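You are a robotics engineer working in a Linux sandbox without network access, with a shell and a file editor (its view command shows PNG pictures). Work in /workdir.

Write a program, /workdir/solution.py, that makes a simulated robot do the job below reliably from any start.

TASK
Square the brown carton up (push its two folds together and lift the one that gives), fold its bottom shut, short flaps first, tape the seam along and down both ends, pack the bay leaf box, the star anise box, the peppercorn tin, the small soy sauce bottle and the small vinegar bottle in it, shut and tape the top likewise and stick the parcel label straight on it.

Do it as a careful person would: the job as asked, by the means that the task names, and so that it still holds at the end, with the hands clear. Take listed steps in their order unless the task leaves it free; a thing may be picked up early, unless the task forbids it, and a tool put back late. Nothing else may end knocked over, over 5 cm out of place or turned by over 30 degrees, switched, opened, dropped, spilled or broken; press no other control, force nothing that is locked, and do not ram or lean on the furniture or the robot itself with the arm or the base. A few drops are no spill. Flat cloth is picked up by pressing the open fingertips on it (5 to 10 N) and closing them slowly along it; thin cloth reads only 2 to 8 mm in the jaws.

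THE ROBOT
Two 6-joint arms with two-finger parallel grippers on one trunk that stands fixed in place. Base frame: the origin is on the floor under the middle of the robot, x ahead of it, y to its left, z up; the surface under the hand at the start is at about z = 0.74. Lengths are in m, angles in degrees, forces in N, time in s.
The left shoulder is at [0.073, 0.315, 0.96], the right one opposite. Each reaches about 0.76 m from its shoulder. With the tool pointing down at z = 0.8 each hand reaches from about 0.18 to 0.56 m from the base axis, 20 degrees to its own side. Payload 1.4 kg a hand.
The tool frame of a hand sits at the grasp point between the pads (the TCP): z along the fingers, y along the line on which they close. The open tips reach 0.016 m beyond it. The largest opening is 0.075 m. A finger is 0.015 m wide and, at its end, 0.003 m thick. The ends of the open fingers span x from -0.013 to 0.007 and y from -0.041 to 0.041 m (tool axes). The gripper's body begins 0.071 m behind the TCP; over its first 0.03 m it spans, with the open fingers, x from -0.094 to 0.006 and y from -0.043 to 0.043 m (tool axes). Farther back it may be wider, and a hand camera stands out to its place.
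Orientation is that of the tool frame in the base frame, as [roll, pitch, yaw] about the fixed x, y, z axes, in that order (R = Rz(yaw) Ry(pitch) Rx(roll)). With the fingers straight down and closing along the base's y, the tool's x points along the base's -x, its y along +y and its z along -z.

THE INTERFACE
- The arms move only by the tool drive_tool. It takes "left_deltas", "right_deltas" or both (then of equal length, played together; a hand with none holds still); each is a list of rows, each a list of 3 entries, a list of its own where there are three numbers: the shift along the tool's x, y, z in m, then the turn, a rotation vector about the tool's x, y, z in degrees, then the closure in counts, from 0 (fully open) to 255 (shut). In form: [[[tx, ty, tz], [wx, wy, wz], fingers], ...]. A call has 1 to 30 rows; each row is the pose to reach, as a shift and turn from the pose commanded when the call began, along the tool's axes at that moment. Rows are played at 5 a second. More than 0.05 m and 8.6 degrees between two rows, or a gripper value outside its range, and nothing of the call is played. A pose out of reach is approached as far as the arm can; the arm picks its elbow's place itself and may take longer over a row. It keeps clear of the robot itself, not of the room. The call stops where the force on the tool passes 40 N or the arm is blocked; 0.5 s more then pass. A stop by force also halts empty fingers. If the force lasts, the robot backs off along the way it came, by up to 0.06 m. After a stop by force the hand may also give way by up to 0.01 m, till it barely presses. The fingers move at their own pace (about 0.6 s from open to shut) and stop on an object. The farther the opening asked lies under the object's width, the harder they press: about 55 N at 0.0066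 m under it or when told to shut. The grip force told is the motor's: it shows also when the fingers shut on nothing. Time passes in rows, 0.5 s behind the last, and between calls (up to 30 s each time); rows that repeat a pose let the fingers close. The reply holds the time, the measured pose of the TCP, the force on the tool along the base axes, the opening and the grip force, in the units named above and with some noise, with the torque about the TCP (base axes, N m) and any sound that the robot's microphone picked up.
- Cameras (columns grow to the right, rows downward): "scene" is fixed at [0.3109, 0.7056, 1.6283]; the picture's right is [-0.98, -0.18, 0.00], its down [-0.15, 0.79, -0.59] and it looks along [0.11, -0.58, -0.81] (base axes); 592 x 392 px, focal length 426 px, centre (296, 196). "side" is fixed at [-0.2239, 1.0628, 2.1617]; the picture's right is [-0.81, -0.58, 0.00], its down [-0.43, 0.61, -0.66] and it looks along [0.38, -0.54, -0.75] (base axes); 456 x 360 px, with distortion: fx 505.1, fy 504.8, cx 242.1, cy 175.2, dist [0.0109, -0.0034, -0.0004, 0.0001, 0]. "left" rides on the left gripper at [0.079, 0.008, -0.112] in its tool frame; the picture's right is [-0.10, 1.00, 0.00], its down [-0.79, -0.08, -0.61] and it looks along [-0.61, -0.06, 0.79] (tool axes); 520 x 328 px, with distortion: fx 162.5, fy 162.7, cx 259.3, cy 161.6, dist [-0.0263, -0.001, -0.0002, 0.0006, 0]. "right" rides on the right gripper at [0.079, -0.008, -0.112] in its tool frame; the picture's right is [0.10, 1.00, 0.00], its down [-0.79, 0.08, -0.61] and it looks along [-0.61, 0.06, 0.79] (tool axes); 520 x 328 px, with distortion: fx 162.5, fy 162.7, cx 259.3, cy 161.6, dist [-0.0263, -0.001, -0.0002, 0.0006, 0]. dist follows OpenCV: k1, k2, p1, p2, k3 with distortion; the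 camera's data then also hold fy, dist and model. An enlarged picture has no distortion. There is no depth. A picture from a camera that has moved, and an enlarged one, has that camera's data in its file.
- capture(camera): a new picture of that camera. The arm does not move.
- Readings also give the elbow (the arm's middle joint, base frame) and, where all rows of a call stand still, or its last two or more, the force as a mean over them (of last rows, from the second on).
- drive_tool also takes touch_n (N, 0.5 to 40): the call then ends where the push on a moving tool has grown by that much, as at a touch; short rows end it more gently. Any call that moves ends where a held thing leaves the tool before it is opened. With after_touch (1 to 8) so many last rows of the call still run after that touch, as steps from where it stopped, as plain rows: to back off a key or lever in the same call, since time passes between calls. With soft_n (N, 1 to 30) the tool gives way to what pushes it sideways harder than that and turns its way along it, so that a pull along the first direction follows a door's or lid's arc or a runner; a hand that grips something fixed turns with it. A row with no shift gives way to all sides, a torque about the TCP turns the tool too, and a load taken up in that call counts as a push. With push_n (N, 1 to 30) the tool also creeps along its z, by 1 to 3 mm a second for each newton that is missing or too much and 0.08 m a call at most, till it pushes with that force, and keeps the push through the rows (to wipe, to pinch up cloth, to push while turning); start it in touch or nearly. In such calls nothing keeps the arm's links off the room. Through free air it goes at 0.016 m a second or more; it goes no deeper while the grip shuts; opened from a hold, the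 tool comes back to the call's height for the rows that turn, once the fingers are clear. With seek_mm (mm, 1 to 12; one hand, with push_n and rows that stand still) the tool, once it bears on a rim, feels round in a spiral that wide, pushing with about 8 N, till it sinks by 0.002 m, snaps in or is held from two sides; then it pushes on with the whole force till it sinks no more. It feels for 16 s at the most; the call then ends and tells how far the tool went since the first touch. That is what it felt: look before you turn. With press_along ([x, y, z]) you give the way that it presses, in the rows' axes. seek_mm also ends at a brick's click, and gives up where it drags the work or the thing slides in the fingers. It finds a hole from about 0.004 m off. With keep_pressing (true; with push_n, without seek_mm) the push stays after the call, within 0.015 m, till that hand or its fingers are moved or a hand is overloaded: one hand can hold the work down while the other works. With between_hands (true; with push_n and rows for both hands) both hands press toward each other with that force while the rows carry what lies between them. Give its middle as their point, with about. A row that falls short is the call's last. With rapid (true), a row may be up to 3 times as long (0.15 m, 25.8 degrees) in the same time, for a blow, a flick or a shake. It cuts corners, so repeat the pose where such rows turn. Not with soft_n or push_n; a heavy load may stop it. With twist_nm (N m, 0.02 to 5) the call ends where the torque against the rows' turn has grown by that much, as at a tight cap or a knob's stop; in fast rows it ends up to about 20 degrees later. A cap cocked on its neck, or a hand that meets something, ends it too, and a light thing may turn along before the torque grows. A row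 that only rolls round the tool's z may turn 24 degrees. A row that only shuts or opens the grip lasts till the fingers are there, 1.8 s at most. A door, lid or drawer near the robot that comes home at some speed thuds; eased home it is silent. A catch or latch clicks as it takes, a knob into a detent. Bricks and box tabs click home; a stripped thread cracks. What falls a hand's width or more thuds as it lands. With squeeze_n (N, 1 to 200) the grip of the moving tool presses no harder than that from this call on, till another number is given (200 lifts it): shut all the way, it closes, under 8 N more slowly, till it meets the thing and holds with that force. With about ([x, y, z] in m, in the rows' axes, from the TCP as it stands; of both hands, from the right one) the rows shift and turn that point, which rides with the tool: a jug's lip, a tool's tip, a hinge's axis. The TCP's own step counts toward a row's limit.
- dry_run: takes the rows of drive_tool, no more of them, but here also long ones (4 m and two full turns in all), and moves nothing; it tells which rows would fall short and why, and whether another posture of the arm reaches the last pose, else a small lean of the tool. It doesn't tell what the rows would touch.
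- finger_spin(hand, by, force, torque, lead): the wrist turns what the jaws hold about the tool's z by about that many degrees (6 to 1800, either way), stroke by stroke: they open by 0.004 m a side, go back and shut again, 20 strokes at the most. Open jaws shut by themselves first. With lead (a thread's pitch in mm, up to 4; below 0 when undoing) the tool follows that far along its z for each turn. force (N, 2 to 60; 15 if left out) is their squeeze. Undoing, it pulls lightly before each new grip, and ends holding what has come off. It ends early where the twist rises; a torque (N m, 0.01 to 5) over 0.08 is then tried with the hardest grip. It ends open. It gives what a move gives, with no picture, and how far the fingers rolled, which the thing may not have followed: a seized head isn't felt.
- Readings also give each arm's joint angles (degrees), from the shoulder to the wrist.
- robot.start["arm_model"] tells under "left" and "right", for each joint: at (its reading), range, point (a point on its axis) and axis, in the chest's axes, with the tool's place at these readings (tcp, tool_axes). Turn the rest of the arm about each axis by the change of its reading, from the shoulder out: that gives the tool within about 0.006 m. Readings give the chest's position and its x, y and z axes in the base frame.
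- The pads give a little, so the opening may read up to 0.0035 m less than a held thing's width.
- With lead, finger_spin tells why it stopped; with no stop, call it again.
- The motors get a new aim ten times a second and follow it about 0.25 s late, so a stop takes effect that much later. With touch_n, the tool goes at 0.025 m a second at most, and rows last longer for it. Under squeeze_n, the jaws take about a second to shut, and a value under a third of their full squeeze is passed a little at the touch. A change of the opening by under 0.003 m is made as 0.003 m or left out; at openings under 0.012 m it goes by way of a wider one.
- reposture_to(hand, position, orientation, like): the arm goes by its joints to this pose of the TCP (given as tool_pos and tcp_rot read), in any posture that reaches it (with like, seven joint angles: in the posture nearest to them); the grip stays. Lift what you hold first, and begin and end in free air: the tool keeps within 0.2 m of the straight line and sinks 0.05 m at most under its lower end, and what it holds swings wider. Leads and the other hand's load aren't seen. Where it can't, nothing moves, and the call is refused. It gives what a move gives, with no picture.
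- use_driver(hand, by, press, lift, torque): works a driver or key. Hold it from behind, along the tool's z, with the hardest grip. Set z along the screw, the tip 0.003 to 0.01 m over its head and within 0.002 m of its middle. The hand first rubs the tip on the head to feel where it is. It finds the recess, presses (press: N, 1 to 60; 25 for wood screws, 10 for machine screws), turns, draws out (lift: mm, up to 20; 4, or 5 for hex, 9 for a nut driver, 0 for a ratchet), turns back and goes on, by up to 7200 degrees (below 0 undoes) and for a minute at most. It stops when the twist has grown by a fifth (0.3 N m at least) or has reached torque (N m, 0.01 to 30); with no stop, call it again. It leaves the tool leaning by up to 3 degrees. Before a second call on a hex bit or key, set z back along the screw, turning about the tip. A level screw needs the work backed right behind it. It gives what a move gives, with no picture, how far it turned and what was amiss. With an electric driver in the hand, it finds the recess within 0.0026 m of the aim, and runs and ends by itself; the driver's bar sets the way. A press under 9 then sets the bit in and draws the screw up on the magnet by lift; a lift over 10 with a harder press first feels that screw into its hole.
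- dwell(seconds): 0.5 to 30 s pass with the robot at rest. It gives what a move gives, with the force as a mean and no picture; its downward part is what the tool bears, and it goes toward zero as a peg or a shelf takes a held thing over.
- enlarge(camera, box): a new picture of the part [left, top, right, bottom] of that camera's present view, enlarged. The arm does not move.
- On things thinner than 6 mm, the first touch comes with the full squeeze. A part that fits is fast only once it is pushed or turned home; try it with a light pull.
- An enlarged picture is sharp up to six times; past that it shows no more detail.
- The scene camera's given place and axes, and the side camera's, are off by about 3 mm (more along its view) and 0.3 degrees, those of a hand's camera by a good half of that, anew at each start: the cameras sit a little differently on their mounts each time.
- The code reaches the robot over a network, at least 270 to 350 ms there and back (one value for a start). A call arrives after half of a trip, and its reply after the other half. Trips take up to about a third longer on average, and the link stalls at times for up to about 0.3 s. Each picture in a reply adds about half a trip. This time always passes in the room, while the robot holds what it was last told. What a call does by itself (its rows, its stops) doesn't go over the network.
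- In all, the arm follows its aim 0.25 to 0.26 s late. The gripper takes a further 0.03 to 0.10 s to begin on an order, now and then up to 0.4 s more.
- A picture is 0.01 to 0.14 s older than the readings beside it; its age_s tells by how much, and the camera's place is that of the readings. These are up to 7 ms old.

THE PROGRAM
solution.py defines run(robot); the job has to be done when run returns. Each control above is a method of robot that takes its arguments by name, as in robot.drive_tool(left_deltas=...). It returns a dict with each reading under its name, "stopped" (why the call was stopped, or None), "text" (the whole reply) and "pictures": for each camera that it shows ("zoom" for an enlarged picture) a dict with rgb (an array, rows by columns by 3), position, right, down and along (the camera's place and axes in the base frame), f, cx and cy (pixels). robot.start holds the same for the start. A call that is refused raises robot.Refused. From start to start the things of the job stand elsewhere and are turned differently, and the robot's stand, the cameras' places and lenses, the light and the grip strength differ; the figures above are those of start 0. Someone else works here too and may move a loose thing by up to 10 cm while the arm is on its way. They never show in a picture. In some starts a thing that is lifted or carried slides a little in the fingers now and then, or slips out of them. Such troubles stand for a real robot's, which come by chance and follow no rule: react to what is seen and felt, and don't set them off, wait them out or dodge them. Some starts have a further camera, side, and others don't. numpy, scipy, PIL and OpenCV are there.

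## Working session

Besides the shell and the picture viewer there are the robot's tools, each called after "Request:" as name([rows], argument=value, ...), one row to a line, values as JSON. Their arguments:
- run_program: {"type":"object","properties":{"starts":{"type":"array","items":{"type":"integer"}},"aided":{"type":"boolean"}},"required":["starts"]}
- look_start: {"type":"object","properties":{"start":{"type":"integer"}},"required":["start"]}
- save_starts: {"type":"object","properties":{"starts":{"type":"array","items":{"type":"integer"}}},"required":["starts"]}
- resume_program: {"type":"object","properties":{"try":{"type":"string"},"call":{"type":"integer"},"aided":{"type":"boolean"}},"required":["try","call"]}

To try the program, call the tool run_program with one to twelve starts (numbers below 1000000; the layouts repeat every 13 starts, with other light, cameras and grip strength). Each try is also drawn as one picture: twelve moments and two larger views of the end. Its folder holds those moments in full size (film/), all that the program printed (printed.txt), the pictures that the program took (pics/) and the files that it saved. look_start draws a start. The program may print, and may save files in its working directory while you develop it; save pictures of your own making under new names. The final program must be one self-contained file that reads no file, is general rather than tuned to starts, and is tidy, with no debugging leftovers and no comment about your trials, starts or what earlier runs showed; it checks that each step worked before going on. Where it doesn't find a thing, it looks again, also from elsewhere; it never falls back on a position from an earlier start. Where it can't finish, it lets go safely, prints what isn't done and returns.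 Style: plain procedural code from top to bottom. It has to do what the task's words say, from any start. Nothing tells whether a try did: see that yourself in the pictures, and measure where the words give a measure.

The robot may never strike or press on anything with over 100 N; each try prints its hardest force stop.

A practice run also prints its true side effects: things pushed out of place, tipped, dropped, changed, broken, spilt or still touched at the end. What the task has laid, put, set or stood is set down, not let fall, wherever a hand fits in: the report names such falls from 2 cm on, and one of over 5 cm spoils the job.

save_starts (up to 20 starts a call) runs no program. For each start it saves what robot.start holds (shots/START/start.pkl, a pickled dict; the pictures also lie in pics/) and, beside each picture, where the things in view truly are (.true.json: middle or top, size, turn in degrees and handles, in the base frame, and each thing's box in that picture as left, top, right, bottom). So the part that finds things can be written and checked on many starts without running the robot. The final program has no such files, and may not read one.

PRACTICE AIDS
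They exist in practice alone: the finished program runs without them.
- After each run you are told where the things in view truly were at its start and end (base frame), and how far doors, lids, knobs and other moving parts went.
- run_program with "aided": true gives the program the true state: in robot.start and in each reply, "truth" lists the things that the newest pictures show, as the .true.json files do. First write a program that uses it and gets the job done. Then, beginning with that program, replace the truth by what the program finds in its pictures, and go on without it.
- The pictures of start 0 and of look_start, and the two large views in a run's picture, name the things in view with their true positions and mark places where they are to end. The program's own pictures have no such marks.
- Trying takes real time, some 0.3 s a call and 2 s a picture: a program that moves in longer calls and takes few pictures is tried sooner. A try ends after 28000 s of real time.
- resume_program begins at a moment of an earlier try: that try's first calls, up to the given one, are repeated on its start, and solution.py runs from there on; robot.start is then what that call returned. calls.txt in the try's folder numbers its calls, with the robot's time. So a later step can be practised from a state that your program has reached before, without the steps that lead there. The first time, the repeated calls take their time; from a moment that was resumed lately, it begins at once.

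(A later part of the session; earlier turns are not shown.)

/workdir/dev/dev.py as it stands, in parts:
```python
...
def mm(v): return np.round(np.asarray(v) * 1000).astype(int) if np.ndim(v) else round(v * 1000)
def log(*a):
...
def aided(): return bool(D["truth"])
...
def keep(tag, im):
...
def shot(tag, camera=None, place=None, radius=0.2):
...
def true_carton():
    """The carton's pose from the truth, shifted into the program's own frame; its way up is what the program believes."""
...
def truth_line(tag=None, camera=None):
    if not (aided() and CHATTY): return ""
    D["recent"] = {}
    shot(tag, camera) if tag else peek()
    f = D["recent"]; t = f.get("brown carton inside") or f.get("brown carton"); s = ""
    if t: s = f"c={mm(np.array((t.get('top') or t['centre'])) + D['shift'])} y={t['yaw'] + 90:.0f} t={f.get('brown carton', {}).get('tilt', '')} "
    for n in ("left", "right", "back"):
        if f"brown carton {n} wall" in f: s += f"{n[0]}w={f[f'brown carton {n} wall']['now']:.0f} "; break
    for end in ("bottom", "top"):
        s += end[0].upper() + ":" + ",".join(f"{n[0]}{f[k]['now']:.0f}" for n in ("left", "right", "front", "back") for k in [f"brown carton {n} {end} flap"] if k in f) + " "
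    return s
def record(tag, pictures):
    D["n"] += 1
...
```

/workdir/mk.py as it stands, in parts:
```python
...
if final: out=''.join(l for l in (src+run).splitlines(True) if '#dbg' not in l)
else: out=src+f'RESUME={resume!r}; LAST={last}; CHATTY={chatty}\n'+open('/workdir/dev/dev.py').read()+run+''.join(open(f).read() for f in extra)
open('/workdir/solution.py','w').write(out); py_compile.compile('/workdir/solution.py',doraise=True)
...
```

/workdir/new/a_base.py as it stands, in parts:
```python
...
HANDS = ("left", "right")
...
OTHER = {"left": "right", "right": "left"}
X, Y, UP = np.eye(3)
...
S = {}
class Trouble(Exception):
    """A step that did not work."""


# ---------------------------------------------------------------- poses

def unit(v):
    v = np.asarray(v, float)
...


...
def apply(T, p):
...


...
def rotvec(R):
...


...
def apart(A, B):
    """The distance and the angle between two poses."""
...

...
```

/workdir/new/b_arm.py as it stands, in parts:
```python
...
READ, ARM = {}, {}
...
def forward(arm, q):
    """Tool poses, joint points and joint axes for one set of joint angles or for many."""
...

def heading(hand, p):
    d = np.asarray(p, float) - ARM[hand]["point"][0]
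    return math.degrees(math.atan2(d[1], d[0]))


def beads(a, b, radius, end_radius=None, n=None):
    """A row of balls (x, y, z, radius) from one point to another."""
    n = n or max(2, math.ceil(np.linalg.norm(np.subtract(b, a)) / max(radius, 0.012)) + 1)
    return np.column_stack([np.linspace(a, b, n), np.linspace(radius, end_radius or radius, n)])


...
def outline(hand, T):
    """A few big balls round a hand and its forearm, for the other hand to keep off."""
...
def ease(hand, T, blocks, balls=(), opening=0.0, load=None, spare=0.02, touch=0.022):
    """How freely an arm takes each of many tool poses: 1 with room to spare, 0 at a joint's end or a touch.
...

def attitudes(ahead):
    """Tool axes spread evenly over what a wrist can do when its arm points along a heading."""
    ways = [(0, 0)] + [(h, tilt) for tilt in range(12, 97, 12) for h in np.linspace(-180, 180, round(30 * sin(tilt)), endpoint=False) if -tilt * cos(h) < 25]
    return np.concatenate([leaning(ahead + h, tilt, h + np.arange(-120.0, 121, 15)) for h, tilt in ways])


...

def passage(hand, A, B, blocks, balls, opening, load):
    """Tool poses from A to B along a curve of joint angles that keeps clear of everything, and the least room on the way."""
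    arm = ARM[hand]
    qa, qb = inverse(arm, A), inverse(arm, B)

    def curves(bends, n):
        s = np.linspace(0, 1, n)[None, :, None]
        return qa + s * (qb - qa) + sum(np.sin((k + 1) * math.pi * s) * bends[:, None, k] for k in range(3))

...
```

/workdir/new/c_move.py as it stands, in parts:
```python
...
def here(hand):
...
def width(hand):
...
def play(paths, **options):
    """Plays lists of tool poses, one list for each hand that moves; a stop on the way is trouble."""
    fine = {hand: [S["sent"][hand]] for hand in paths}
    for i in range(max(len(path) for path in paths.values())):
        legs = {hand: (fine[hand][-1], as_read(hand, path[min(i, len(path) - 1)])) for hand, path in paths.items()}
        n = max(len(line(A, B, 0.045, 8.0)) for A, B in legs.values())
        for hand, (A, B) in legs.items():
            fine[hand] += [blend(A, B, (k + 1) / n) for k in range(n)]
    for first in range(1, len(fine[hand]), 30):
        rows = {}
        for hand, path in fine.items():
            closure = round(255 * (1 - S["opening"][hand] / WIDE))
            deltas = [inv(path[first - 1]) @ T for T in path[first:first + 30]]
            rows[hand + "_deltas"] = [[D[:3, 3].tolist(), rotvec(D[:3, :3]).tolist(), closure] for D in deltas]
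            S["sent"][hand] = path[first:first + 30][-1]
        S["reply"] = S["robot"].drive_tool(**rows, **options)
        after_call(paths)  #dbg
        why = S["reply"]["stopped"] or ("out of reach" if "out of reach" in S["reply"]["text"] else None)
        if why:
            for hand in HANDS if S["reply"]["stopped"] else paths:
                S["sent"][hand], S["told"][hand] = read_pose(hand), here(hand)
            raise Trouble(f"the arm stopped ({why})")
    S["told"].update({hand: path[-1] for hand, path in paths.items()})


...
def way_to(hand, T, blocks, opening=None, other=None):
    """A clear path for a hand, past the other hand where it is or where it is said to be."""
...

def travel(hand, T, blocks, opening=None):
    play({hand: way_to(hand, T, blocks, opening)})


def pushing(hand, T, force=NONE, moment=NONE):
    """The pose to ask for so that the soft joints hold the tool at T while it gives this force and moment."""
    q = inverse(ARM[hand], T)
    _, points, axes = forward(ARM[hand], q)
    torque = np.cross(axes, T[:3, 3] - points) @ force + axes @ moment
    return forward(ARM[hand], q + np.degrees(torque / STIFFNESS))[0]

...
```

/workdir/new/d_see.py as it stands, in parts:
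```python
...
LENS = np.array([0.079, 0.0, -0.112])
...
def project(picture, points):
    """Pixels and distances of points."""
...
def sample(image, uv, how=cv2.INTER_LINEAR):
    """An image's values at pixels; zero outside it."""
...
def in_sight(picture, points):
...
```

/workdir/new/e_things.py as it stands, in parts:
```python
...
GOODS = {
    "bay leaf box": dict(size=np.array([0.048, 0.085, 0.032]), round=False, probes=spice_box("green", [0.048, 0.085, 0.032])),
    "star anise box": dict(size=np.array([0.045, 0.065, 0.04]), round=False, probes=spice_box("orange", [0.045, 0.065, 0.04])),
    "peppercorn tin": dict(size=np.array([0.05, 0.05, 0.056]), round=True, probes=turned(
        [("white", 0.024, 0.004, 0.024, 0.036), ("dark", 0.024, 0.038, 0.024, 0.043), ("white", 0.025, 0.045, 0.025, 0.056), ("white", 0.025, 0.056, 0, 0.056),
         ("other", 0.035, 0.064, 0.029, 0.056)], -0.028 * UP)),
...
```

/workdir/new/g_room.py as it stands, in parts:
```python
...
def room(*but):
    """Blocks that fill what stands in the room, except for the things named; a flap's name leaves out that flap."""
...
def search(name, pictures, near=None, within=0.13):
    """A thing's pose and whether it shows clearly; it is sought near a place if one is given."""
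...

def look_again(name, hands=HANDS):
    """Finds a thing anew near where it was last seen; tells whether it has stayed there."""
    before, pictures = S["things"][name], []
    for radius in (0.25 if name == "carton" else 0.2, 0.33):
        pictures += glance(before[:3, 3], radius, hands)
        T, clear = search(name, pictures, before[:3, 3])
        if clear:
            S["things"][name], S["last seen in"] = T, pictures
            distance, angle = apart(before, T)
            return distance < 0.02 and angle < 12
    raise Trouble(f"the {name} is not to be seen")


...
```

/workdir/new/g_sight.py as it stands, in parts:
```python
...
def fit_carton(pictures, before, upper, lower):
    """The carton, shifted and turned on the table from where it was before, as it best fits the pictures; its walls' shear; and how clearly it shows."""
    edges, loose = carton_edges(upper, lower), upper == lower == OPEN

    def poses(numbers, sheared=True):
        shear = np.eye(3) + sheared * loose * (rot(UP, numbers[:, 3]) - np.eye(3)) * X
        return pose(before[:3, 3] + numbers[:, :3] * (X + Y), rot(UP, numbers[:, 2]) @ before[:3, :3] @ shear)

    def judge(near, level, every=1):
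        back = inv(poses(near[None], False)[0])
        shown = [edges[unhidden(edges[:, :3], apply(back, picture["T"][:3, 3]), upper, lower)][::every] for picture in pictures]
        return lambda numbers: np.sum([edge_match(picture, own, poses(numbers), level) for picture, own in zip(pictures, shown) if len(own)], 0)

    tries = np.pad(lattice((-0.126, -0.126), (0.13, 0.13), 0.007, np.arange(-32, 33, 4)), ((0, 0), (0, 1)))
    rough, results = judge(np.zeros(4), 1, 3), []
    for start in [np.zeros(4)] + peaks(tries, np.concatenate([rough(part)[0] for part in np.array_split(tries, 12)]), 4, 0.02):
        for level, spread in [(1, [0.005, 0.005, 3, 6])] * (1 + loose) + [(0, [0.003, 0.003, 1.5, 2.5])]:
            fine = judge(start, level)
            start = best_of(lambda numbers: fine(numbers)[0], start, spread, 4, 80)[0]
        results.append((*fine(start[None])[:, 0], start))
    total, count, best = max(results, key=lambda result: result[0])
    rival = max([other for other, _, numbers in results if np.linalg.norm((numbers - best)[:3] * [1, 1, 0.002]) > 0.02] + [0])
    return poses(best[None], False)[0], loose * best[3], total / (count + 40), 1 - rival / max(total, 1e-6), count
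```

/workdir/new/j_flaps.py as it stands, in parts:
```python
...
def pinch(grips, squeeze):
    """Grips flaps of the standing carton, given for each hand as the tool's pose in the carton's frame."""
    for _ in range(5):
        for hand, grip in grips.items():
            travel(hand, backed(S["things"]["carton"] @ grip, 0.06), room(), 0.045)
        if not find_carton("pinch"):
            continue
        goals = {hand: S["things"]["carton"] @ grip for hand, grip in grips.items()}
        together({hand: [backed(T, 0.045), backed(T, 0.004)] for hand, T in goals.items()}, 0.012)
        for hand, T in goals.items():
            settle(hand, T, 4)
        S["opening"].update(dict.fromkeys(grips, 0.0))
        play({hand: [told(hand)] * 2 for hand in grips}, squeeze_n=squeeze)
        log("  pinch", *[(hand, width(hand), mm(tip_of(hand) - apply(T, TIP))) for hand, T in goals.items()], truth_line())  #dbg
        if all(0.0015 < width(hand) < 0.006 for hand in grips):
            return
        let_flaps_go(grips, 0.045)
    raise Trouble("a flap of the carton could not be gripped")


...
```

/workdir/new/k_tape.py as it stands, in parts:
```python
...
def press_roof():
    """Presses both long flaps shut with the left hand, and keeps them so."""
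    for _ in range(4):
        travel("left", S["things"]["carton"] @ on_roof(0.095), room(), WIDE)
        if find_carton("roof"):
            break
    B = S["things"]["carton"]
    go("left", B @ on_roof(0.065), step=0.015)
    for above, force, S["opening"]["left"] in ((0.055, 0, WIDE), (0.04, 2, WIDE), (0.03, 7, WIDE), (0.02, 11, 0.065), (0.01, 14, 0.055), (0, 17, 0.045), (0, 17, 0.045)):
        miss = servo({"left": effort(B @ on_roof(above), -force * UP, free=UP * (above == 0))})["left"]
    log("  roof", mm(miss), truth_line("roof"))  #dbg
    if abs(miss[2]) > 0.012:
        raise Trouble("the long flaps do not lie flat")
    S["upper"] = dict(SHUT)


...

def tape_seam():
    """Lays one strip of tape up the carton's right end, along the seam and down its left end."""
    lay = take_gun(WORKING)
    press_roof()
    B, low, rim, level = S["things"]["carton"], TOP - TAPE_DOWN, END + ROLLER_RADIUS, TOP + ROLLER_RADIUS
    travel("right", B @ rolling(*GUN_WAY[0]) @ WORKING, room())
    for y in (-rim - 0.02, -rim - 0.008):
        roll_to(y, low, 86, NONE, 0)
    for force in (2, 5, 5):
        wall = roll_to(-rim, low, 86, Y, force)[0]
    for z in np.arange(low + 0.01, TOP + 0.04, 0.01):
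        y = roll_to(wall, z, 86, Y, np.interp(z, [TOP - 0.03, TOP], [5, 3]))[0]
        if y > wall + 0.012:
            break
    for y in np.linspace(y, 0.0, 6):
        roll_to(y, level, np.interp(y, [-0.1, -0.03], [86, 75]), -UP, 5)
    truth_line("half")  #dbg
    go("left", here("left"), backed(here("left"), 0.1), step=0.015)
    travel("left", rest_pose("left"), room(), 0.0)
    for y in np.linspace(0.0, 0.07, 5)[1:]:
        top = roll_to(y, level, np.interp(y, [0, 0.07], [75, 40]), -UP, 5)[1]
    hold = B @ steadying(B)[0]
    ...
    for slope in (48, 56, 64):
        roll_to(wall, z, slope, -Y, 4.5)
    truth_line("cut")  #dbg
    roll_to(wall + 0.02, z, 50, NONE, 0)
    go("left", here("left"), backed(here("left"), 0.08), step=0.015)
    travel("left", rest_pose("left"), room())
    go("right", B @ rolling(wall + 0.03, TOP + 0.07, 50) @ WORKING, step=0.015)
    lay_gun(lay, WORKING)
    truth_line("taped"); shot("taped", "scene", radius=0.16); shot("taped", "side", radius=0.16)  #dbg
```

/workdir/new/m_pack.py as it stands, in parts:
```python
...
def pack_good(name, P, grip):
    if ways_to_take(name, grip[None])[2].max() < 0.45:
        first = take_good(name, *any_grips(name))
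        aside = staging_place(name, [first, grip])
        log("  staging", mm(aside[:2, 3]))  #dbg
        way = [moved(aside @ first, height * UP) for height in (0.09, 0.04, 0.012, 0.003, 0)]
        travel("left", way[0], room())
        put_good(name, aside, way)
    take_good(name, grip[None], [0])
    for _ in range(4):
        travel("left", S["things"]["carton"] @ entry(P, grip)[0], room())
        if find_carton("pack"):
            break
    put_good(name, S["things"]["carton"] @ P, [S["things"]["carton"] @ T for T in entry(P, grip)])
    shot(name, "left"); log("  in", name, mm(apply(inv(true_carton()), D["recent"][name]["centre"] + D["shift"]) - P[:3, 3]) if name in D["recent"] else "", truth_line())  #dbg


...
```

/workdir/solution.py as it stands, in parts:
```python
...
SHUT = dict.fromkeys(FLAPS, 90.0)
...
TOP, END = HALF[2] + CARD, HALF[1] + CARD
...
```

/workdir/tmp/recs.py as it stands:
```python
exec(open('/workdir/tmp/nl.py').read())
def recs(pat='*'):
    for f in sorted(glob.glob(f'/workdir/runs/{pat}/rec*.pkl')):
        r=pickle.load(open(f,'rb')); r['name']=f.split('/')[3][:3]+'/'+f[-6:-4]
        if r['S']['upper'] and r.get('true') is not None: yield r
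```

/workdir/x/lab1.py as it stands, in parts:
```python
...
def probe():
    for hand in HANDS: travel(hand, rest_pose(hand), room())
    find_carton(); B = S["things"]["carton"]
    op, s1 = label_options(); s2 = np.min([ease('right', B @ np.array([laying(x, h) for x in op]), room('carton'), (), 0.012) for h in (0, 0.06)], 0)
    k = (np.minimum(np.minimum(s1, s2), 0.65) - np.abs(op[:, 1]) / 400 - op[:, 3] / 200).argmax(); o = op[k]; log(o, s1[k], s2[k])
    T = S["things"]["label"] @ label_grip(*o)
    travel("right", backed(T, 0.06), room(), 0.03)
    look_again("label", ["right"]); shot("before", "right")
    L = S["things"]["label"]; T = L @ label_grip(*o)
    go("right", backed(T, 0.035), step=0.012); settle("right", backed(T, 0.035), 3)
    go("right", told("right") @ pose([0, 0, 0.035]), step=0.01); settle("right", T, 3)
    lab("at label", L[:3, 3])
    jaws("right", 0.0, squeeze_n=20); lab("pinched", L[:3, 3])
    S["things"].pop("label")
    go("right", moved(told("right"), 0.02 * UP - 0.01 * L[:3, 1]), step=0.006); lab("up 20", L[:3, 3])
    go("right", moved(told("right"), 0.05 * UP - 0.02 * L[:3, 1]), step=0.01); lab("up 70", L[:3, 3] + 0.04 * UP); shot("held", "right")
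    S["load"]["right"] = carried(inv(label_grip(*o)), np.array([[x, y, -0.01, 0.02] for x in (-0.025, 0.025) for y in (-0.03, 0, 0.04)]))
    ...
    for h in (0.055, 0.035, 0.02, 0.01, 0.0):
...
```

```bash
cd /workdir && python - <<'E'
p='new/g_sight.py'; s=open(p).read()
s=s.replace("its walls' shear; and how clearly it shows.","its walls' shear; and whether it shows clearly.")
s=s.replace('''    return poses(best[None], False)[0], loose * best[3], total / (count + 40), 1 - rival / max(total, 1e-6), count
''','''    S["fit"] = total / (count + 40), 1 - rival / max(total, 1e-6), count  #dbg
    return poses(best[None], False)[0], loose * best[3], total > 0.12 * (count + 40) and rival < 0.87 * total


def find_carton(free=HANDS):
    """Finds the squared carton anew, at need with the free hands looking from elsewhere; tells whether it and the hands have stayed where they were."""
    before, pictures = S["things"]["carton"], []
    for k, radius in enumerate((0.22, 0.32, 0.32)):
        for hand in free if k == 2 else ():
            travel(hand, lookout(hand, before[:3, 3]), room())
        pictures += glance(before[:3, 3], radius)
        B, S["shear"], clear = fit_carton(pictures, before, S["upper"], S["lower"])
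        carton_seen(pictures, B, clear)  #dbg
        if clear:
            S["things"]["carton"] = B
            distance, angle = apart(before, B)
            return k < 2 and distance < 0.02 and angle < 10
    raise Trouble("the carton is not to be seen as it should stand")


def bare_spots(pictures):
    """How many spots along the shut carton's seam and down its ends show no tape; it is warmer in colour than the card beside it."""
    B = S["things"]["carton"]
    spots = np.array([[0, y, TOP, *UP] for y in np.linspace(-0.1, 0.1, 11)] + [[0, s * END, TOP - z, *(s * Y)] for s in (-1, 1) for z in (0.012, 0.022, 0.032, 0.042)])
    places, best = np.stack([apply(B, spots[:, :3] + x * X) for x in (0, -0.045, 0.045)]), np.full(len(spots), -9.0)
    for picture in pictures:
        logs = np.log(cv2.GaussianBlur(picture["rgb"].astype(np.float32), (0, 0), 1.2) + 5)
        warmth = sample(logs[..., 0] - logs[..., 2], project(picture, places)[0])
        seen = in_sight(picture, places).all(0) & ((unit(picture["T"][:3, 3] - places[0]) * (spots[:, 3:] @ B[:3, :3].T)).sum(1) > 0.25)
        best[seen] = np.maximum(best, warmth[0] - warmth[1:].mean(0))[seen]
    log("  tape", (best * 10).round().astype(int))  #dbg
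    return ((best > -9) & (best < 0.1)).sum()
''')
open(p,'w').write(s)

p='new/g_room.py'; s=open(p).read()
a=s.index('def look_again'); 
s=s[:a]+'''def lookout(hand, place, facing=UP):
    """A free pose from which a hand's camera sees a place well, from the side that the place faces."""
    T = forward(ARM[hand], np.random.default_rng(0).uniform([-55, -25, 50, -10, 30, -100], [55, 60, 140, 75, 150, 100], (6000, 6)))[0]
    to = place - T[:, :3, 3] - T[:, :3, :3] @ LENS
    view = np.minimum((unit(to) * (T[:, :3, :3] @ [-0.2, 0, 0.98])).sum(1), 0.85) + np.minimum(-unit(to) @ facing, 0.65) - 2 * np.abs(np.linalg.norm(to, axis=1) - 0.27)
    few = np.argsort(-view)[:600]
    score = ease(hand, T[few], room(), outline(OTHER[hand], here(OTHER[hand])), width(hand), S["load"][hand], 0.06, 0.0)
    return T[few][(2 * np.minimum(score, 0.7) + view[few]).argmax()]


def look_again(name, hands=HANDS):
    """Finds a thing anew near where it was last seen, at need from elsewhere; tells whether it and the hands have stayed where they were."""
    before, pictures = S["things"][name], []
    for k, radius in enumerate((0.25 if name == "carton" else 0.2, 0.33, 0.25)):
        for hand in hands if k == 2 else ():
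            travel(hand, lookout(hand, before[:3, 3]), room())
        pictures = pictures * (k < 2) + glance(before[:3, 3], radius, hands)
        T, clear = search(name, pictures, before[:3, 3], 0.13 if k < 2 else 0.2)
        if clear:
            S["things"][name], S["last seen in"] = T, pictures
            distance, angle = apart(before, T)
            return k < 2 and distance < 0.02 and (angle < 12 or name in GOODS and GOODS[name]["round"])
    raise Trouble(f"the {name} is not to be seen")


'''
open(p,'w').write(s)

p='new/b_arm.py'; s=open(p).read()
a=s.index('def attitudes'); b=s.index('def passage'); s=s[:a]+s[b:]
a=s.index('def heading'); b=s.index('def beads'); s=s[:a]+s[b:]
open(p,'w').write(s)

p='new/c_move.py'; s=open(p).read()
s=s.replace('''def travel(hand, T, blocks, opening=None):
    play({hand: way_to(hand, T, blocks, opening)})
''','''def travel(hand, T, blocks, opening=None):
    """Takes a hand to T along a clear path; where the robot cuts that short, it plans anew from there."""
    for tries_left in (2, 1, 0):
        try:
            return play({hand: way_to(hand, T, blocks, opening)})
        except FellShort:
            log("  fell short", hand, mm(apart(here(hand), T)[0]))  #dbg
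            if not tries_left:
                raise
''')
s=s.replace('''            raise Trouble(f"the arm stopped ({why})")''','''            raise (Trouble if S["reply"]["stopped"] else FellShort)(f"the arm stopped ({why})")''')
open(p,'w').write(s)
p='new/a_base.py'; s=open(p).read()
s=s.replace('''    """A step that did not work."""
''','''    """A step that did not work."""


class FellShort(Trouble):
    """A move that the robot did not take to its end."""
''')
open(p,'w').write(s)

import re
for f in ('i_open','j_flaps','k_tape','l_turn','m_pack','n_label'):
    p=f'new/{f}.py'; s=open(p).read()
    s=s.replace('find_carton("pinch")','find_carton(grips)').replace('find_carton("roof")','find_carton(["left"])').replace('find_carton("pack")','find_carton(["left"])')
    s=re.sub(r'find_carton\("[a-z ]+"\)','find_carton()',s)
    open(p,'w').write(s)

p='new/k_tape.py'; s=open(p).read()
s=s.replace('''def tape_seam():
    """Lays one strip''','''def lay_strip():
    """Lays one strip''')
s=s.replace('''    truth_line("taped"); shot("taped", "scene", radius=0.16); shot("taped", "side", radius=0.16)  #dbg
''','''

def tape_seam():
    for _ in range(3):
        lay_strip()
        B = S["things"]["carton"]
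        travel("right", lookout("right", apply(B, [0, -END, 0.03]), -B[:3, 1]), room())
        find_carton()
        pictures = glance(S["things"]["carton"][:3, 3])
        for picture in pictures: keep("taped", picture["rgb"])  #dbg
        if bare_spots(pictures) < 2:
            return
    raise Trouble("the tape does not lie all along the seam")
''')
open(p,'w').write(s)

p='dev/dev.py'; s=open(p).read()
s+='''
def carton_seen(pictures, B, clear):
    before = S["things"]["carton"]; T = true_carton() if aided() else None
    miss = "" if T is None else f"miss {mm(B[:2, 3] - T[:2, 3])} {rotvec(B[:3, :3] @ T[:3, :3].T)[2]:.0f}"
    log("  carton", mm(B[:2, 3]), "moved", mm(B[:2, 3] - before[:2, 3]), round(apart(before, B)[1]), f"sh={S['shear']:.0f}" * (abs(S["shear"]) > 2), "fit %.2f %.2f %d" % S["fit"], miss, "" if clear else "UNCLEAR")
    if not clear or S["fit"][0] < 0.17 or S["fit"][1] < 0.22 or T is not None and apart(B, T)[0] > 0.008: record(traceback.extract_stack()[-3].name, pictures)
_glance = glance
def glance(*a, **k):
    D["recent"] = {}
    return _glance(*a, **k)
'''
s=s.replace('''    if not (aided() and CHATTY): return ""
    D["recent"] = {}
    shot(tag''','''    if not (aided() and (CHATTY or tag)): return ""
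    D["recent"] = {}
    shot(tag''')
open(p,'w').write(s)
E
grep -n "truth_line(\"\|shot(" new/*.py | cut -c1-150; cat > tmp/t_tape.py <<'E'
exec(open('/workdir/tmp/recs.py').read())
for r in recs('08[39]*'):
    if r['S']['upper']==SHUT:
        T=r['true']; T[2,3]-=0.0015*(abs(T[2,3]-0.794)<0.0005); S['things']={'carton':fit_carton(r['pictures'],T,SHUT,r['S']['lower'])[0]}; print(r['name'],bare_spots(r['pictures']))
E
python tmp/t_tape.py
```

```text
new/i_open.py:95:    log("  over", mm(tip_of("right") - apply(fold_arc(R, angles[-1]), TIP)), truth_line("over"))  #dbg
new/i_open.py:101:    log("  square", truth_line("square"))  #dbg
new/i_open.py:135:    log("  at flap", mm(tip_of(hand) - apply(grip(0), TIP)), truth_line("at flap"))  #dbg
new/i_open.py:139:    log("  hooked", truth_line("hooked"))  #dbg
new/i_open.py:148:    log("  stood", truth_line("stood"))  #dbg
new/j_flaps.py:95:    log("  placed", mm(W[:3, 3]), round(yaw_of(W)), truth_line("placed"))  #dbg
new/j_flaps.py:160:    log("  folded", truth_line("folded"))  #dbg
new/k_tape.py:53:    log("  roof", mm(miss), truth_line("roof"))  #dbg
new/k_tape.py:87:    truth_line("half")  #dbg
new/k_tape.py:100:    truth_line("edge")  #dbg
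new/k_tape.py:103:    truth_line("down")  #dbg
new/k_tape.py:106:    truth_line("cut")  #dbg
new/l_turn.py:150:    log("  in air", truth_line("in air"))  #dbg
new/l_turn.py:154:    log("  stood", mm(W[:3, 3]), round(yaw_of(W)), truth_line("stood"))  #dbg
new/m_pack.py:126:    shot(name, "left"); log("  in", name, mm(apply(inv(true_carton()), D["recent"][name]["centre"] + D["shift"]) - P[:3, 3]) if name
new/n_label.py:51:    log("  shifted", truth_line("shifted"))  #dbg
new/n_label.py:138:    shot("labelled", "scene", radius=0.14)  #dbg
  tape [  9   9   9   9   8   9   8   9   9   9   8 -90 -90 -90 -90  12  11  11  10]
083/01 0
  tape [  9   9   9   9   9   8   8   8   8   8   8 -90 -90 -90 -90 -90 -90 -90 -90]
083/02 0
  tape [  9   9   9   9   9   9   9   9   9   9   9 -90 -90 -90 -90   9   8   9   8]
089/01 0
  tape [ 10   9   9   9   9   7   7   7   7   7   8 -90 -90 -90 -90 -90 -90 -90 -90]
089/02 0
  tape [  9   9   9  11   8   9   8   8   9   9   9 -90 -90 -90 -90   8   7   7   7]
089/03 0
```

```bash
cd /workdir; ls; wc -l new/*.py dev/*.py; cat mk.py; cat last.sh
```

```text
__pycache__
dev
exp
last.sh
mk.py
new
old
pics
runs
shots
solution.py
src
start0
tmp
x
   119 new/a_base.py
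   176 new/b_arm.py
   153 new/c_move.py
   220 new/d_see.py
   225 new/e_things.py
    63 new/f_shapes.py
    98 new/g_room.py
   111 new/g_sight.py
    66 new/h_gun.py
   150 new/i_open.py
   162 new/j_flaps.py
   126 new/k_tape.py
   164 new/l_turn.py
   157 new/m_pack.py
   140 new/n_label.py
    37 new/z_run.py
   102 dev/dev.py
     7 dev/stub.py
  2276 total
#!/usr/bin/env python3
"""mk.py [-r try ckpt] [-l last] [-q] [extra files]  |  mk.py final"""
import sys,glob,re,py_compile
a=sys.argv[1:]; resume=None; last=99; chatty=True; extra=[]
final=a==['final']
while a and not final:
    x=a.pop(0)
    if x=='-r': resume=(glob.glob('/workdir/runs/'+a.pop(0)+'*')[0].split('/')[-1],int(a.pop(0)))
    elif x=='-l': last=int(a.pop(0))
    elif x=='-q': chatty=False
    else: extra.append(x)
src=''.join(open(f).read() for f in sorted(glob.glob('/workdir/new/[a-y]_*.py'))); run=open('/workdir/new/z_run.py').read()
if final: out=''.join(l for l in (src+run).splitlines(True) if '#dbg' not in l)
else: out=src+f'RESUME={resume!r}; LAST={last}; CHATTY={chatty}\n'+open('/workdir/dev/dev.py').read()+run+''.join(open(f).read() for f in extra)
open('/workdir/solution.py','w').write(out); py_compile.compile('/workdir/solution.py',doraise=True)
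if resume:
    t=re.search(rf'CHECK {resume[1]} .* t=([\d.]+)',open(f'/workdir/runs/{resume[0]}/log.txt').read()).group(1)
    print(resume[0],[l.strip() for l in open(f'/workdir/runs/{resume[0]}/calls.txt') if abs(float(l.split()[1])-float(t))<0.11])
#!/bin/bash
d=$(ls -d /workdir/runs/* | sort -V | tail -1); echo $d; cat $d/log.txt; rm -f /workdir/tmp/m?.jpg; cp $d/m*.jpg /workdir/tmp/ 2>/dev/null; tail -n 5 $d/printed.txt | cut -c1-300; date +%T
```

```bash
cd /workdir; cat new/z_run.py new/a_base.py new/b_arm.py
```

```text
# ---------------------------------------------------------------- the job

STEPS = [
    ("look at the table", survey),
    ("lay the tape gun ready", park_gun),
    ("square the carton up", square_up),
    ("stand the carton on its top flaps", lambda: stand_up(ON_FLAPS)),
    ("fold its bottom flaps", lambda: fold_flaps(ON_FLAPS)),
    ("tape its bottom", tape_seam),
    ("turn it over", turn_over),
    ("pack the goods", pack),
    ("fold its top flaps", lambda: fold_flaps(ON_BOTTOM)),
    ("tape its top", tape_seam),
    ("move it off the tape gun's place", shift_carton),
    ("stick the label on", stick_label),
    ("put the tape gun back", return_gun),
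]


def let_go():
    pass


def run(robot):
    begin(robot)
    for n, (what, step) in enumerate(STEPS):
        if skip(n):  #dbg
            continue  #dbg
        try:
            step()
        except (Trouble, robot.Refused) as trouble:
            failed(trouble)  #dbg
            print(f"Stopped: {trouble}. Not done: " + "; ".join(what for what, _ in STEPS[n:]) + ".")
            let_go()
            return
        checkpoint(n)  #dbg
    print("The carton is packed, taped and labelled.")
"""Squares up a carton, tapes its bottom, packs five goods in it, tapes its top and labels it."""
import itertools
import math

import cv2
import numpy as np
from scipy.spatial.transform import Rotation as Rot

HANDS = ("left", "right")
SIDE = {"left": 1, "right": -1}
OTHER = {"left": "right", "right": "left"}
X, Y, UP = np.eye(3)
NONE = np.zeros(3)
TABLE = 0.74
S = {}


class Trouble(Exception):
    """A step that did not work."""


class FellShort(Trouble):
    """A move that the robot did not take to its end."""


# ---------------------------------------------------------------- poses

def unit(v):
    v = np.asarray(v, float)
    return v / np.linalg.norm(v, axis=-1, keepdims=True)


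def sin(degrees):
    return np.sin(np.radians(degrees))


def cos(degrees):
    return np.cos(np.radians(degrees))


def wrap(degrees, period=360):
    return (degrees + period / 2) % period - period / 2


def rot(axis, degrees):
    """The turn about a unit axis, for one angle or for many."""
    K = np.array([[0, -axis[2], axis[1]], [axis[2], 0, -axis[0]], [-axis[1], axis[0], 0]])
    a = np.radians(degrees)[..., None, None]
    return np.eye(3) + np.sin(a) * K + (1 - np.cos(a)) * (K @ K)


def pose(p=NONE, R=np.eye(3)):
    p = np.asarray(p, float)
    T = np.zeros(np.broadcast_shapes(p.shape[:-1], R.shape[:-2]) + (4, 4))
    T[..., :3, :3], T[..., :3, 3], T[..., 3, 3] = R, p, 1
    return T


def inv(T):
    return pose(-T[:3, :3].T @ T[:3, 3], T[:3, :3].T)


def apply(T, p):
    return np.asarray(p, float) @ T[:3, :3].T + T[:3, 3]


def moved(T, shift):
    return pose(T[..., :3, 3] + shift, T[..., :3, :3])


def backed(T, distance):
    return T @ pose([0, 0, -distance])


def rotvec(R):
    return np.degrees(Rot.from_matrix(R).as_rotvec())


def nudge(six):
    """The pose of a small shift (m) and turn (radians)."""
    return pose(six[:3], Rot.from_rotvec(six[3:]).as_matrix())


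def aim(along, closing):
    """Tool axes for fingers that point along one direction and close along another."""
    z = unit(along)
    y = unit(np.asarray(closing, float) - z * np.dot(closing, z))
    return np.column_stack([np.cross(y, z), y, z])


def leaning(heading, tilt, roll=0.0):
    """Tool axes for fingers that lean from straight down toward a heading; with no roll they close across it."""
    return rot(UP, heading) @ rot(Y, -tilt) @ np.diag([-1.0, 1, -1]) @ rot(UP, roll)


def placed(x, y, z, yaw):
    return pose([x, y, z], rot(UP, yaw))


def yaw_of(T):
    return math.degrees(math.atan2(T[1, 0], T[0, 0]))


def blend(A, B, s):
    w = Rot.from_matrix(A[:3, :3].T @ B[:3, :3]).as_rotvec()
    return pose(A[:3, 3] + s * (B[:3, 3] - A[:3, 3]), A[:3, :3] @ Rot.from_rotvec(w * s).as_matrix())


def apart(A, B):
    """The distance and the angle between two poses."""
    return np.linalg.norm(B[:3, 3] - A[:3, 3]), np.linalg.norm(rotvec(A[:3, :3].T @ B[:3, :3]))


def line(A, B, step=0.03, turn=7.0):
    distance, angle = apart(A, B)
    n = max(1, math.ceil(distance / step), math.ceil(angle / turn))
    return [blend(A, B, (i + 1) / n) for i in range(n)]


# ---------------------------------------------------------------- the arms and the room they need

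JOINTS = [0, 1, 3, 4, 5, 6]
STIFFNESS = np.array([80.0, 80, 80, 10, 10, 10])
TIP = np.array([-0.003, 0.0, 0.016])
WRIST = np.array([-0.044, 0.0, -0.1663])
UPPER, FORE, KNEE, NECK = 0.264, 0.245, 0.06, 0.0741
READ, ARM = {}, {}


def load_arms(start):
    """READ holds the arms as their motors tell them, ARM as they truly are once they have been measured."""
    chest = pose(start["chest position"], np.array(start["chest axes"], float).T)
    for hand in HANDS:
        model = start["arm_model"][hand]
        low, high = np.array(model["range"], float)[JOINTS].T
        READ[hand] = dict(
            side=SIDE[hand], at=np.array(model["at"], float)[JOINTS], low=low, high=high, off=np.zeros(6), seat=pose(),
            point=apply(chest, np.array(model["point"])[JOINTS]), axis=unit(np.array(model["axis"])[JOINTS]) @ chest[:3, :3].T,
            tool=chest @ pose(model["tcp"], Rot.from_matrix(np.array(model["tool_axes"], float).T).as_matrix()))
        ARM[hand] = dict(READ[hand], mount=pose())


def forward(arm, q):
    """Tool poses, joint points and joint axes for one set of joint angles or for many."""
    turns = np.asarray(q, float) + arm["off"] - arm["at"]
    T, points, axes = arm["seat"] + np.zeros(turns.shape[:-1] + (4, 4)), [], []
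    for j, (point, axis) in enumerate(zip(arm["point"], arm["axis"])):
        points.append(T[..., :3, :3] @ point + T[..., :3, 3])
        axes.append(T[..., :3, :3] @ axis)
        R = rot(axis, turns[..., j])
        T = T @ pose(point - R @ point, R)
    return T @ arm["tool"], np.stack(points, -2), np.stack(axes, -2)


def postures(arm, T):
    """Joint angles, their distance from the joints' ends and balls that fill the links, for many tool poses."""
    T = inv(arm["seat"]) @ T
    R, foot = T[:, :3, :3], np.r_[arm["point"][0, :2], arm["point"][1, 2]]
    wrist = T[:, :3, 3] + R @ WRIST
    h = np.arctan2(wrist[:, 1] - foot[1], wrist[:, 0] - foot[0])
    out, across = np.column_stack([np.cos(h), np.sin(h), 0 * h]), np.column_stack([-np.sin(h), np.cos(h), 0 * h])
    yaw = np.arcsin(np.clip((R[:, :, 2] * across).sum(1), -1, 1))
    pitch = np.arctan2(-R[:, 2, 2], (R[:, :, 2] * out).sum(1))

    def slope(angle):
        return out * np.sin(angle)[:, None] + UP * np.cos(angle)[:, None]

    top, shoulder = slope(pitch), foot + 0.02 * out
    roll = np.arctan2((R[:, :, 1] * top).sum(1), -(R[:, :, 0] * top).sum(1))
    joint4 = wrist - NECK * slope(pitch + math.pi / 2)
    r, z, fore = ((joint4 - shoulder) * out).sum(1), joint4[:, 2] - foot[2], math.hypot(FORE, KNEE)
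    bend = np.arccos(np.clip((r ** 2 + z ** 2 - UPPER ** 2 - fore ** 2) / (2 * UPPER * fore), -1, 1))
    lean = np.arctan2(r, z) - np.arctan2(fore * np.sin(bend), UPPER + fore * np.cos(bend))
    third, side = bend + math.atan2(KNEE, FORE), arm["side"]
    q = np.degrees(np.column_stack([-side * h, lean, third, pitch - lean - third + math.pi / 2, math.pi / 2 + side * yaw, -side * roll])) - arm["off"]
    room = np.minimum(np.minimum(q - arm["low"], arm["high"] - q).min(1), q[:, 2] - 30)
    elbow = shoulder + UPPER * slope(lean)
    knee = elbow + KNEE * slope(lean + third - math.pi / 2)
    links = [wrist + 0.045 * top, wrist + 0.065 * top, joint4 + 0.012 * across, joint4 - 0.012 * across, (joint4 + wrist) / 2 + 0.02 * top, elbow]
    links += [joint4 + s * (knee - joint4) for s in np.linspace(0.15, 1, 6)]
    return q, room, apply(arm["seat"], np.stack(links, 1))


LINK_RADII = np.array([0.036, 0.036, 0.04, 0.04, 0.033, 0.055] + [0.037] * 6)


def inverse(arm, T):
    return postures(arm, T[None])[0][0]


def beads(a, b, radius, end_radius=None, n=None):
    """A row of balls (x, y, z, radius) from one point to another."""
    n = n or max(2, math.ceil(np.linalg.norm(np.subtract(b, a)) / max(radius, 0.012)) + 1)
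    return np.column_stack([np.linspace(a, b, n), np.linspace(radius, end_radius or radius, n)])


def hand_balls(opening):
    """Balls that fill the gripper and its camera, in the tool frame."""
    parts = []
    for side in (-1, 1):
        y = side * opening / 2
        parts.append(beads([0.003, y + side * 0.002, 0.014], [-0.005, y + side * 0.013, -0.062], 0.002, 0.012, 7))
        parts.append(beads([-0.009, y + side * 0.002, 0.014], [-0.076, y + side * 0.013, -0.062], 0.002, 0.012, 8))
        parts.append(beads([-0.016, y + side * 0.007, -0.02], [-0.04, y + side * 0.013, -0.062], 0.007, 0.012, 3))
    parts += [beads([x, -0.031, -0.086], [x, 0.031, -0.086], 0.016, n=4) for x in (-0.008, -0.044, -0.080)]
    parts += [beads([-0.044, 0, -0.115], [-0.044, 0, -0.17], 0.033), beads([0.0, 0, -0.125], [0.06, 0, -0.12], 0.008, n=5), [[0.085, 0, -0.119, 0.021]]]
    return np.vstack(parts)


def carried(T, balls):
    return np.column_stack([apply(T, balls[:, :3]), balls[:, 3:]])


def outline(hand, T):
    """A few big balls round a hand and its forearm, for the other hand to keep off."""
    own = np.array([[-0.006, 0, -0.002, 0.018], [-0.02, 0, -0.035, 0.032], [-0.044, 0, -0.08, 0.06], [-0.044, 0, -0.14, 0.038],
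                    [0.03, 0, -0.122, 0.02], [0.085, 0, -0.119, 0.022]])
    return np.vstack([carried(T, own), np.column_stack([postures(ARM[hand], T[None])[2][0], LINK_RADII])])


def block(T, low, high):
    """A box between two corners in frame T, as the inverse of its middle's pose and its half sizes."""
    low, high = np.asarray(low, float), np.asarray(high, float)
    return inv(T @ pose((low + high) / 2)).astype(np.float32), (np.abs(high - low) / 2).astype(np.float32)


TRUNK = [block(pose(), [-0.15, -0.45, 0.8], [0.175, 0.45, 0.915]), block(pose(), [-0.06, -0.05, 0.9], [0.06, 0.05, 1.8])]


def gaps(points, blocks):
    """Distances from points to the nearest block, below zero inside it."""
    flat = points.reshape(-1, 3).T.astype(np.float32)
    least = np.ones(flat.shape[1], np.float32)
    for back, half in blocks:
        d = np.abs(back[:3, :3] @ flat + back[:3, 3:]) - half[:, None]
        least = np.minimum(least, np.sqrt((np.maximum(d, 0) ** 2).sum(0)) + np.minimum(d.max(0), 0))
    return least.reshape(points.shape[:-1])


def ease(hand, T, blocks, balls=(), opening=0.0, load=None, spare=0.02, touch=0.022):
    """How freely an arm takes each of many tool poses: 1 with room to spare, 0 at a joint's end or a touch.

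    The fingertips may come as near as they like, by the measure of touch; load holds balls for what is in the hand."""
    q, room, links = postures(ARM[hand], T)
    score = np.minimum(np.minimum(room / 14, 0.55 + room / 90), 1)
    fit = np.flatnonzero(score > -0.5)
    own = hand_balls(opening)
    radii = own[:, 3] - np.clip(touch - 0.25 * np.hypot(own[:, 0] - TIP[0], own[:, 2] - TIP[2]), 0, 1)
    if load is not None:
        own, radii = np.vstack([own, load]), np.r_[radii, load[:, 3]]
    middles = np.concatenate([T[fit, None, :3, 3] + own[:, :3] @ T[fit, :3, :3].transpose(0, 2, 1), links[fit]], 1)
    clear = (gaps(middles, list(blocks) + TRUNK) - np.r_[radii, LINK_RADII]).min(1)
    for ball in balls:
        clear = np.minimum(clear, (np.linalg.norm(middles - ball[:3], axis=2) - np.r_[own[:, 3], LINK_RADII]).min(1) - ball[3] - 0.005)
    score[fit] = np.minimum(score[fit], clear / spare)
    return score


def passage(hand, A, B, blocks, balls, opening, load):
    """Tool poses from A to B along a curve of joint angles that keeps clear of everything, and the least room on the way."""
    arm = ARM[hand]
    qa, qb = inverse(arm, A), inverse(arm, B)

    def curves(bends, n):
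        s = np.linspace(0, 1, n)[None, :, None]
        return qa + s * (qb - qa) + sum(np.sin((k + 1) * math.pi * s) * bends[:, None, k] for k in range(3))

    def judge(bends, n=24):
        q = curves(bends, n)
        T = forward(arm, q)[0]
        score = ease(hand, T.reshape(-1, 4, 4), blocks, balls, opening, load, 0.04, 0.0).reshape(len(bends), n)
        P = T[..., :3, 3]
        want = np.minimum(1, np.minimum(*[np.maximum(score[:, [i]], 0) + np.linalg.norm(P - P[:, [i]], axis=2) / 0.07 for i in (0, -1)]))
        lack = np.maximum(want - score, 0)
        steps = np.linalg.norm(np.diff(P, axis=1), axis=2) + np.linalg.norm(np.diff(q, axis=1), axis=2) / 500
        return 3 * (lack ** 2).sum(1) + 3 * lack.max(1) + n * (steps ** 2).sum(1), lack.max(1), score[:, 1:-1].min(1)

    dice, best = np.random.default_rng(0), np.zeros((3, 6))
    cost, lack, room = (v[0] for v in judge(best[None]))
    for turn in range(24):
        if lack < min(0.05 * (turn + 1), 0.45):
            break
        spread = np.outer([1, 0.4, 0.15], [14, 18, 22, 25, 20, 20]) * 0.75 ** (turn % 8)
        bends = best + spread * dice.normal(size=(48, 3, 6)) * dice.uniform(0.2, 1.3, (48, 1, 1))
        costs, lacks, rooms = judge(bends)
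        k = costs.argmin()
        if costs[k] < cost:
            best, cost, lack, room = bends[k], costs[k], lacks[k], rooms[k]
    T = forward(arm, curves(best[None], 200)[0])[0]
    turns = Rot.from_matrix(T[1:, :3, :3] @ T[:-1, :3, :3].transpose(0, 2, 1)).magnitude()
    way = np.r_[0, np.cumsum(np.maximum(np.linalg.norm(np.diff(T[:, :3, 3], axis=0), axis=1) / 0.035, turns / 0.125))]
    s = np.linspace(0, 1, math.ceil(way[-1]) + 3)[1:-1]
    return list(T[np.searchsorted(way, way[-1] * (s - 0.06 * np.sin(2 * math.pi * s)))]) + [B], room
```

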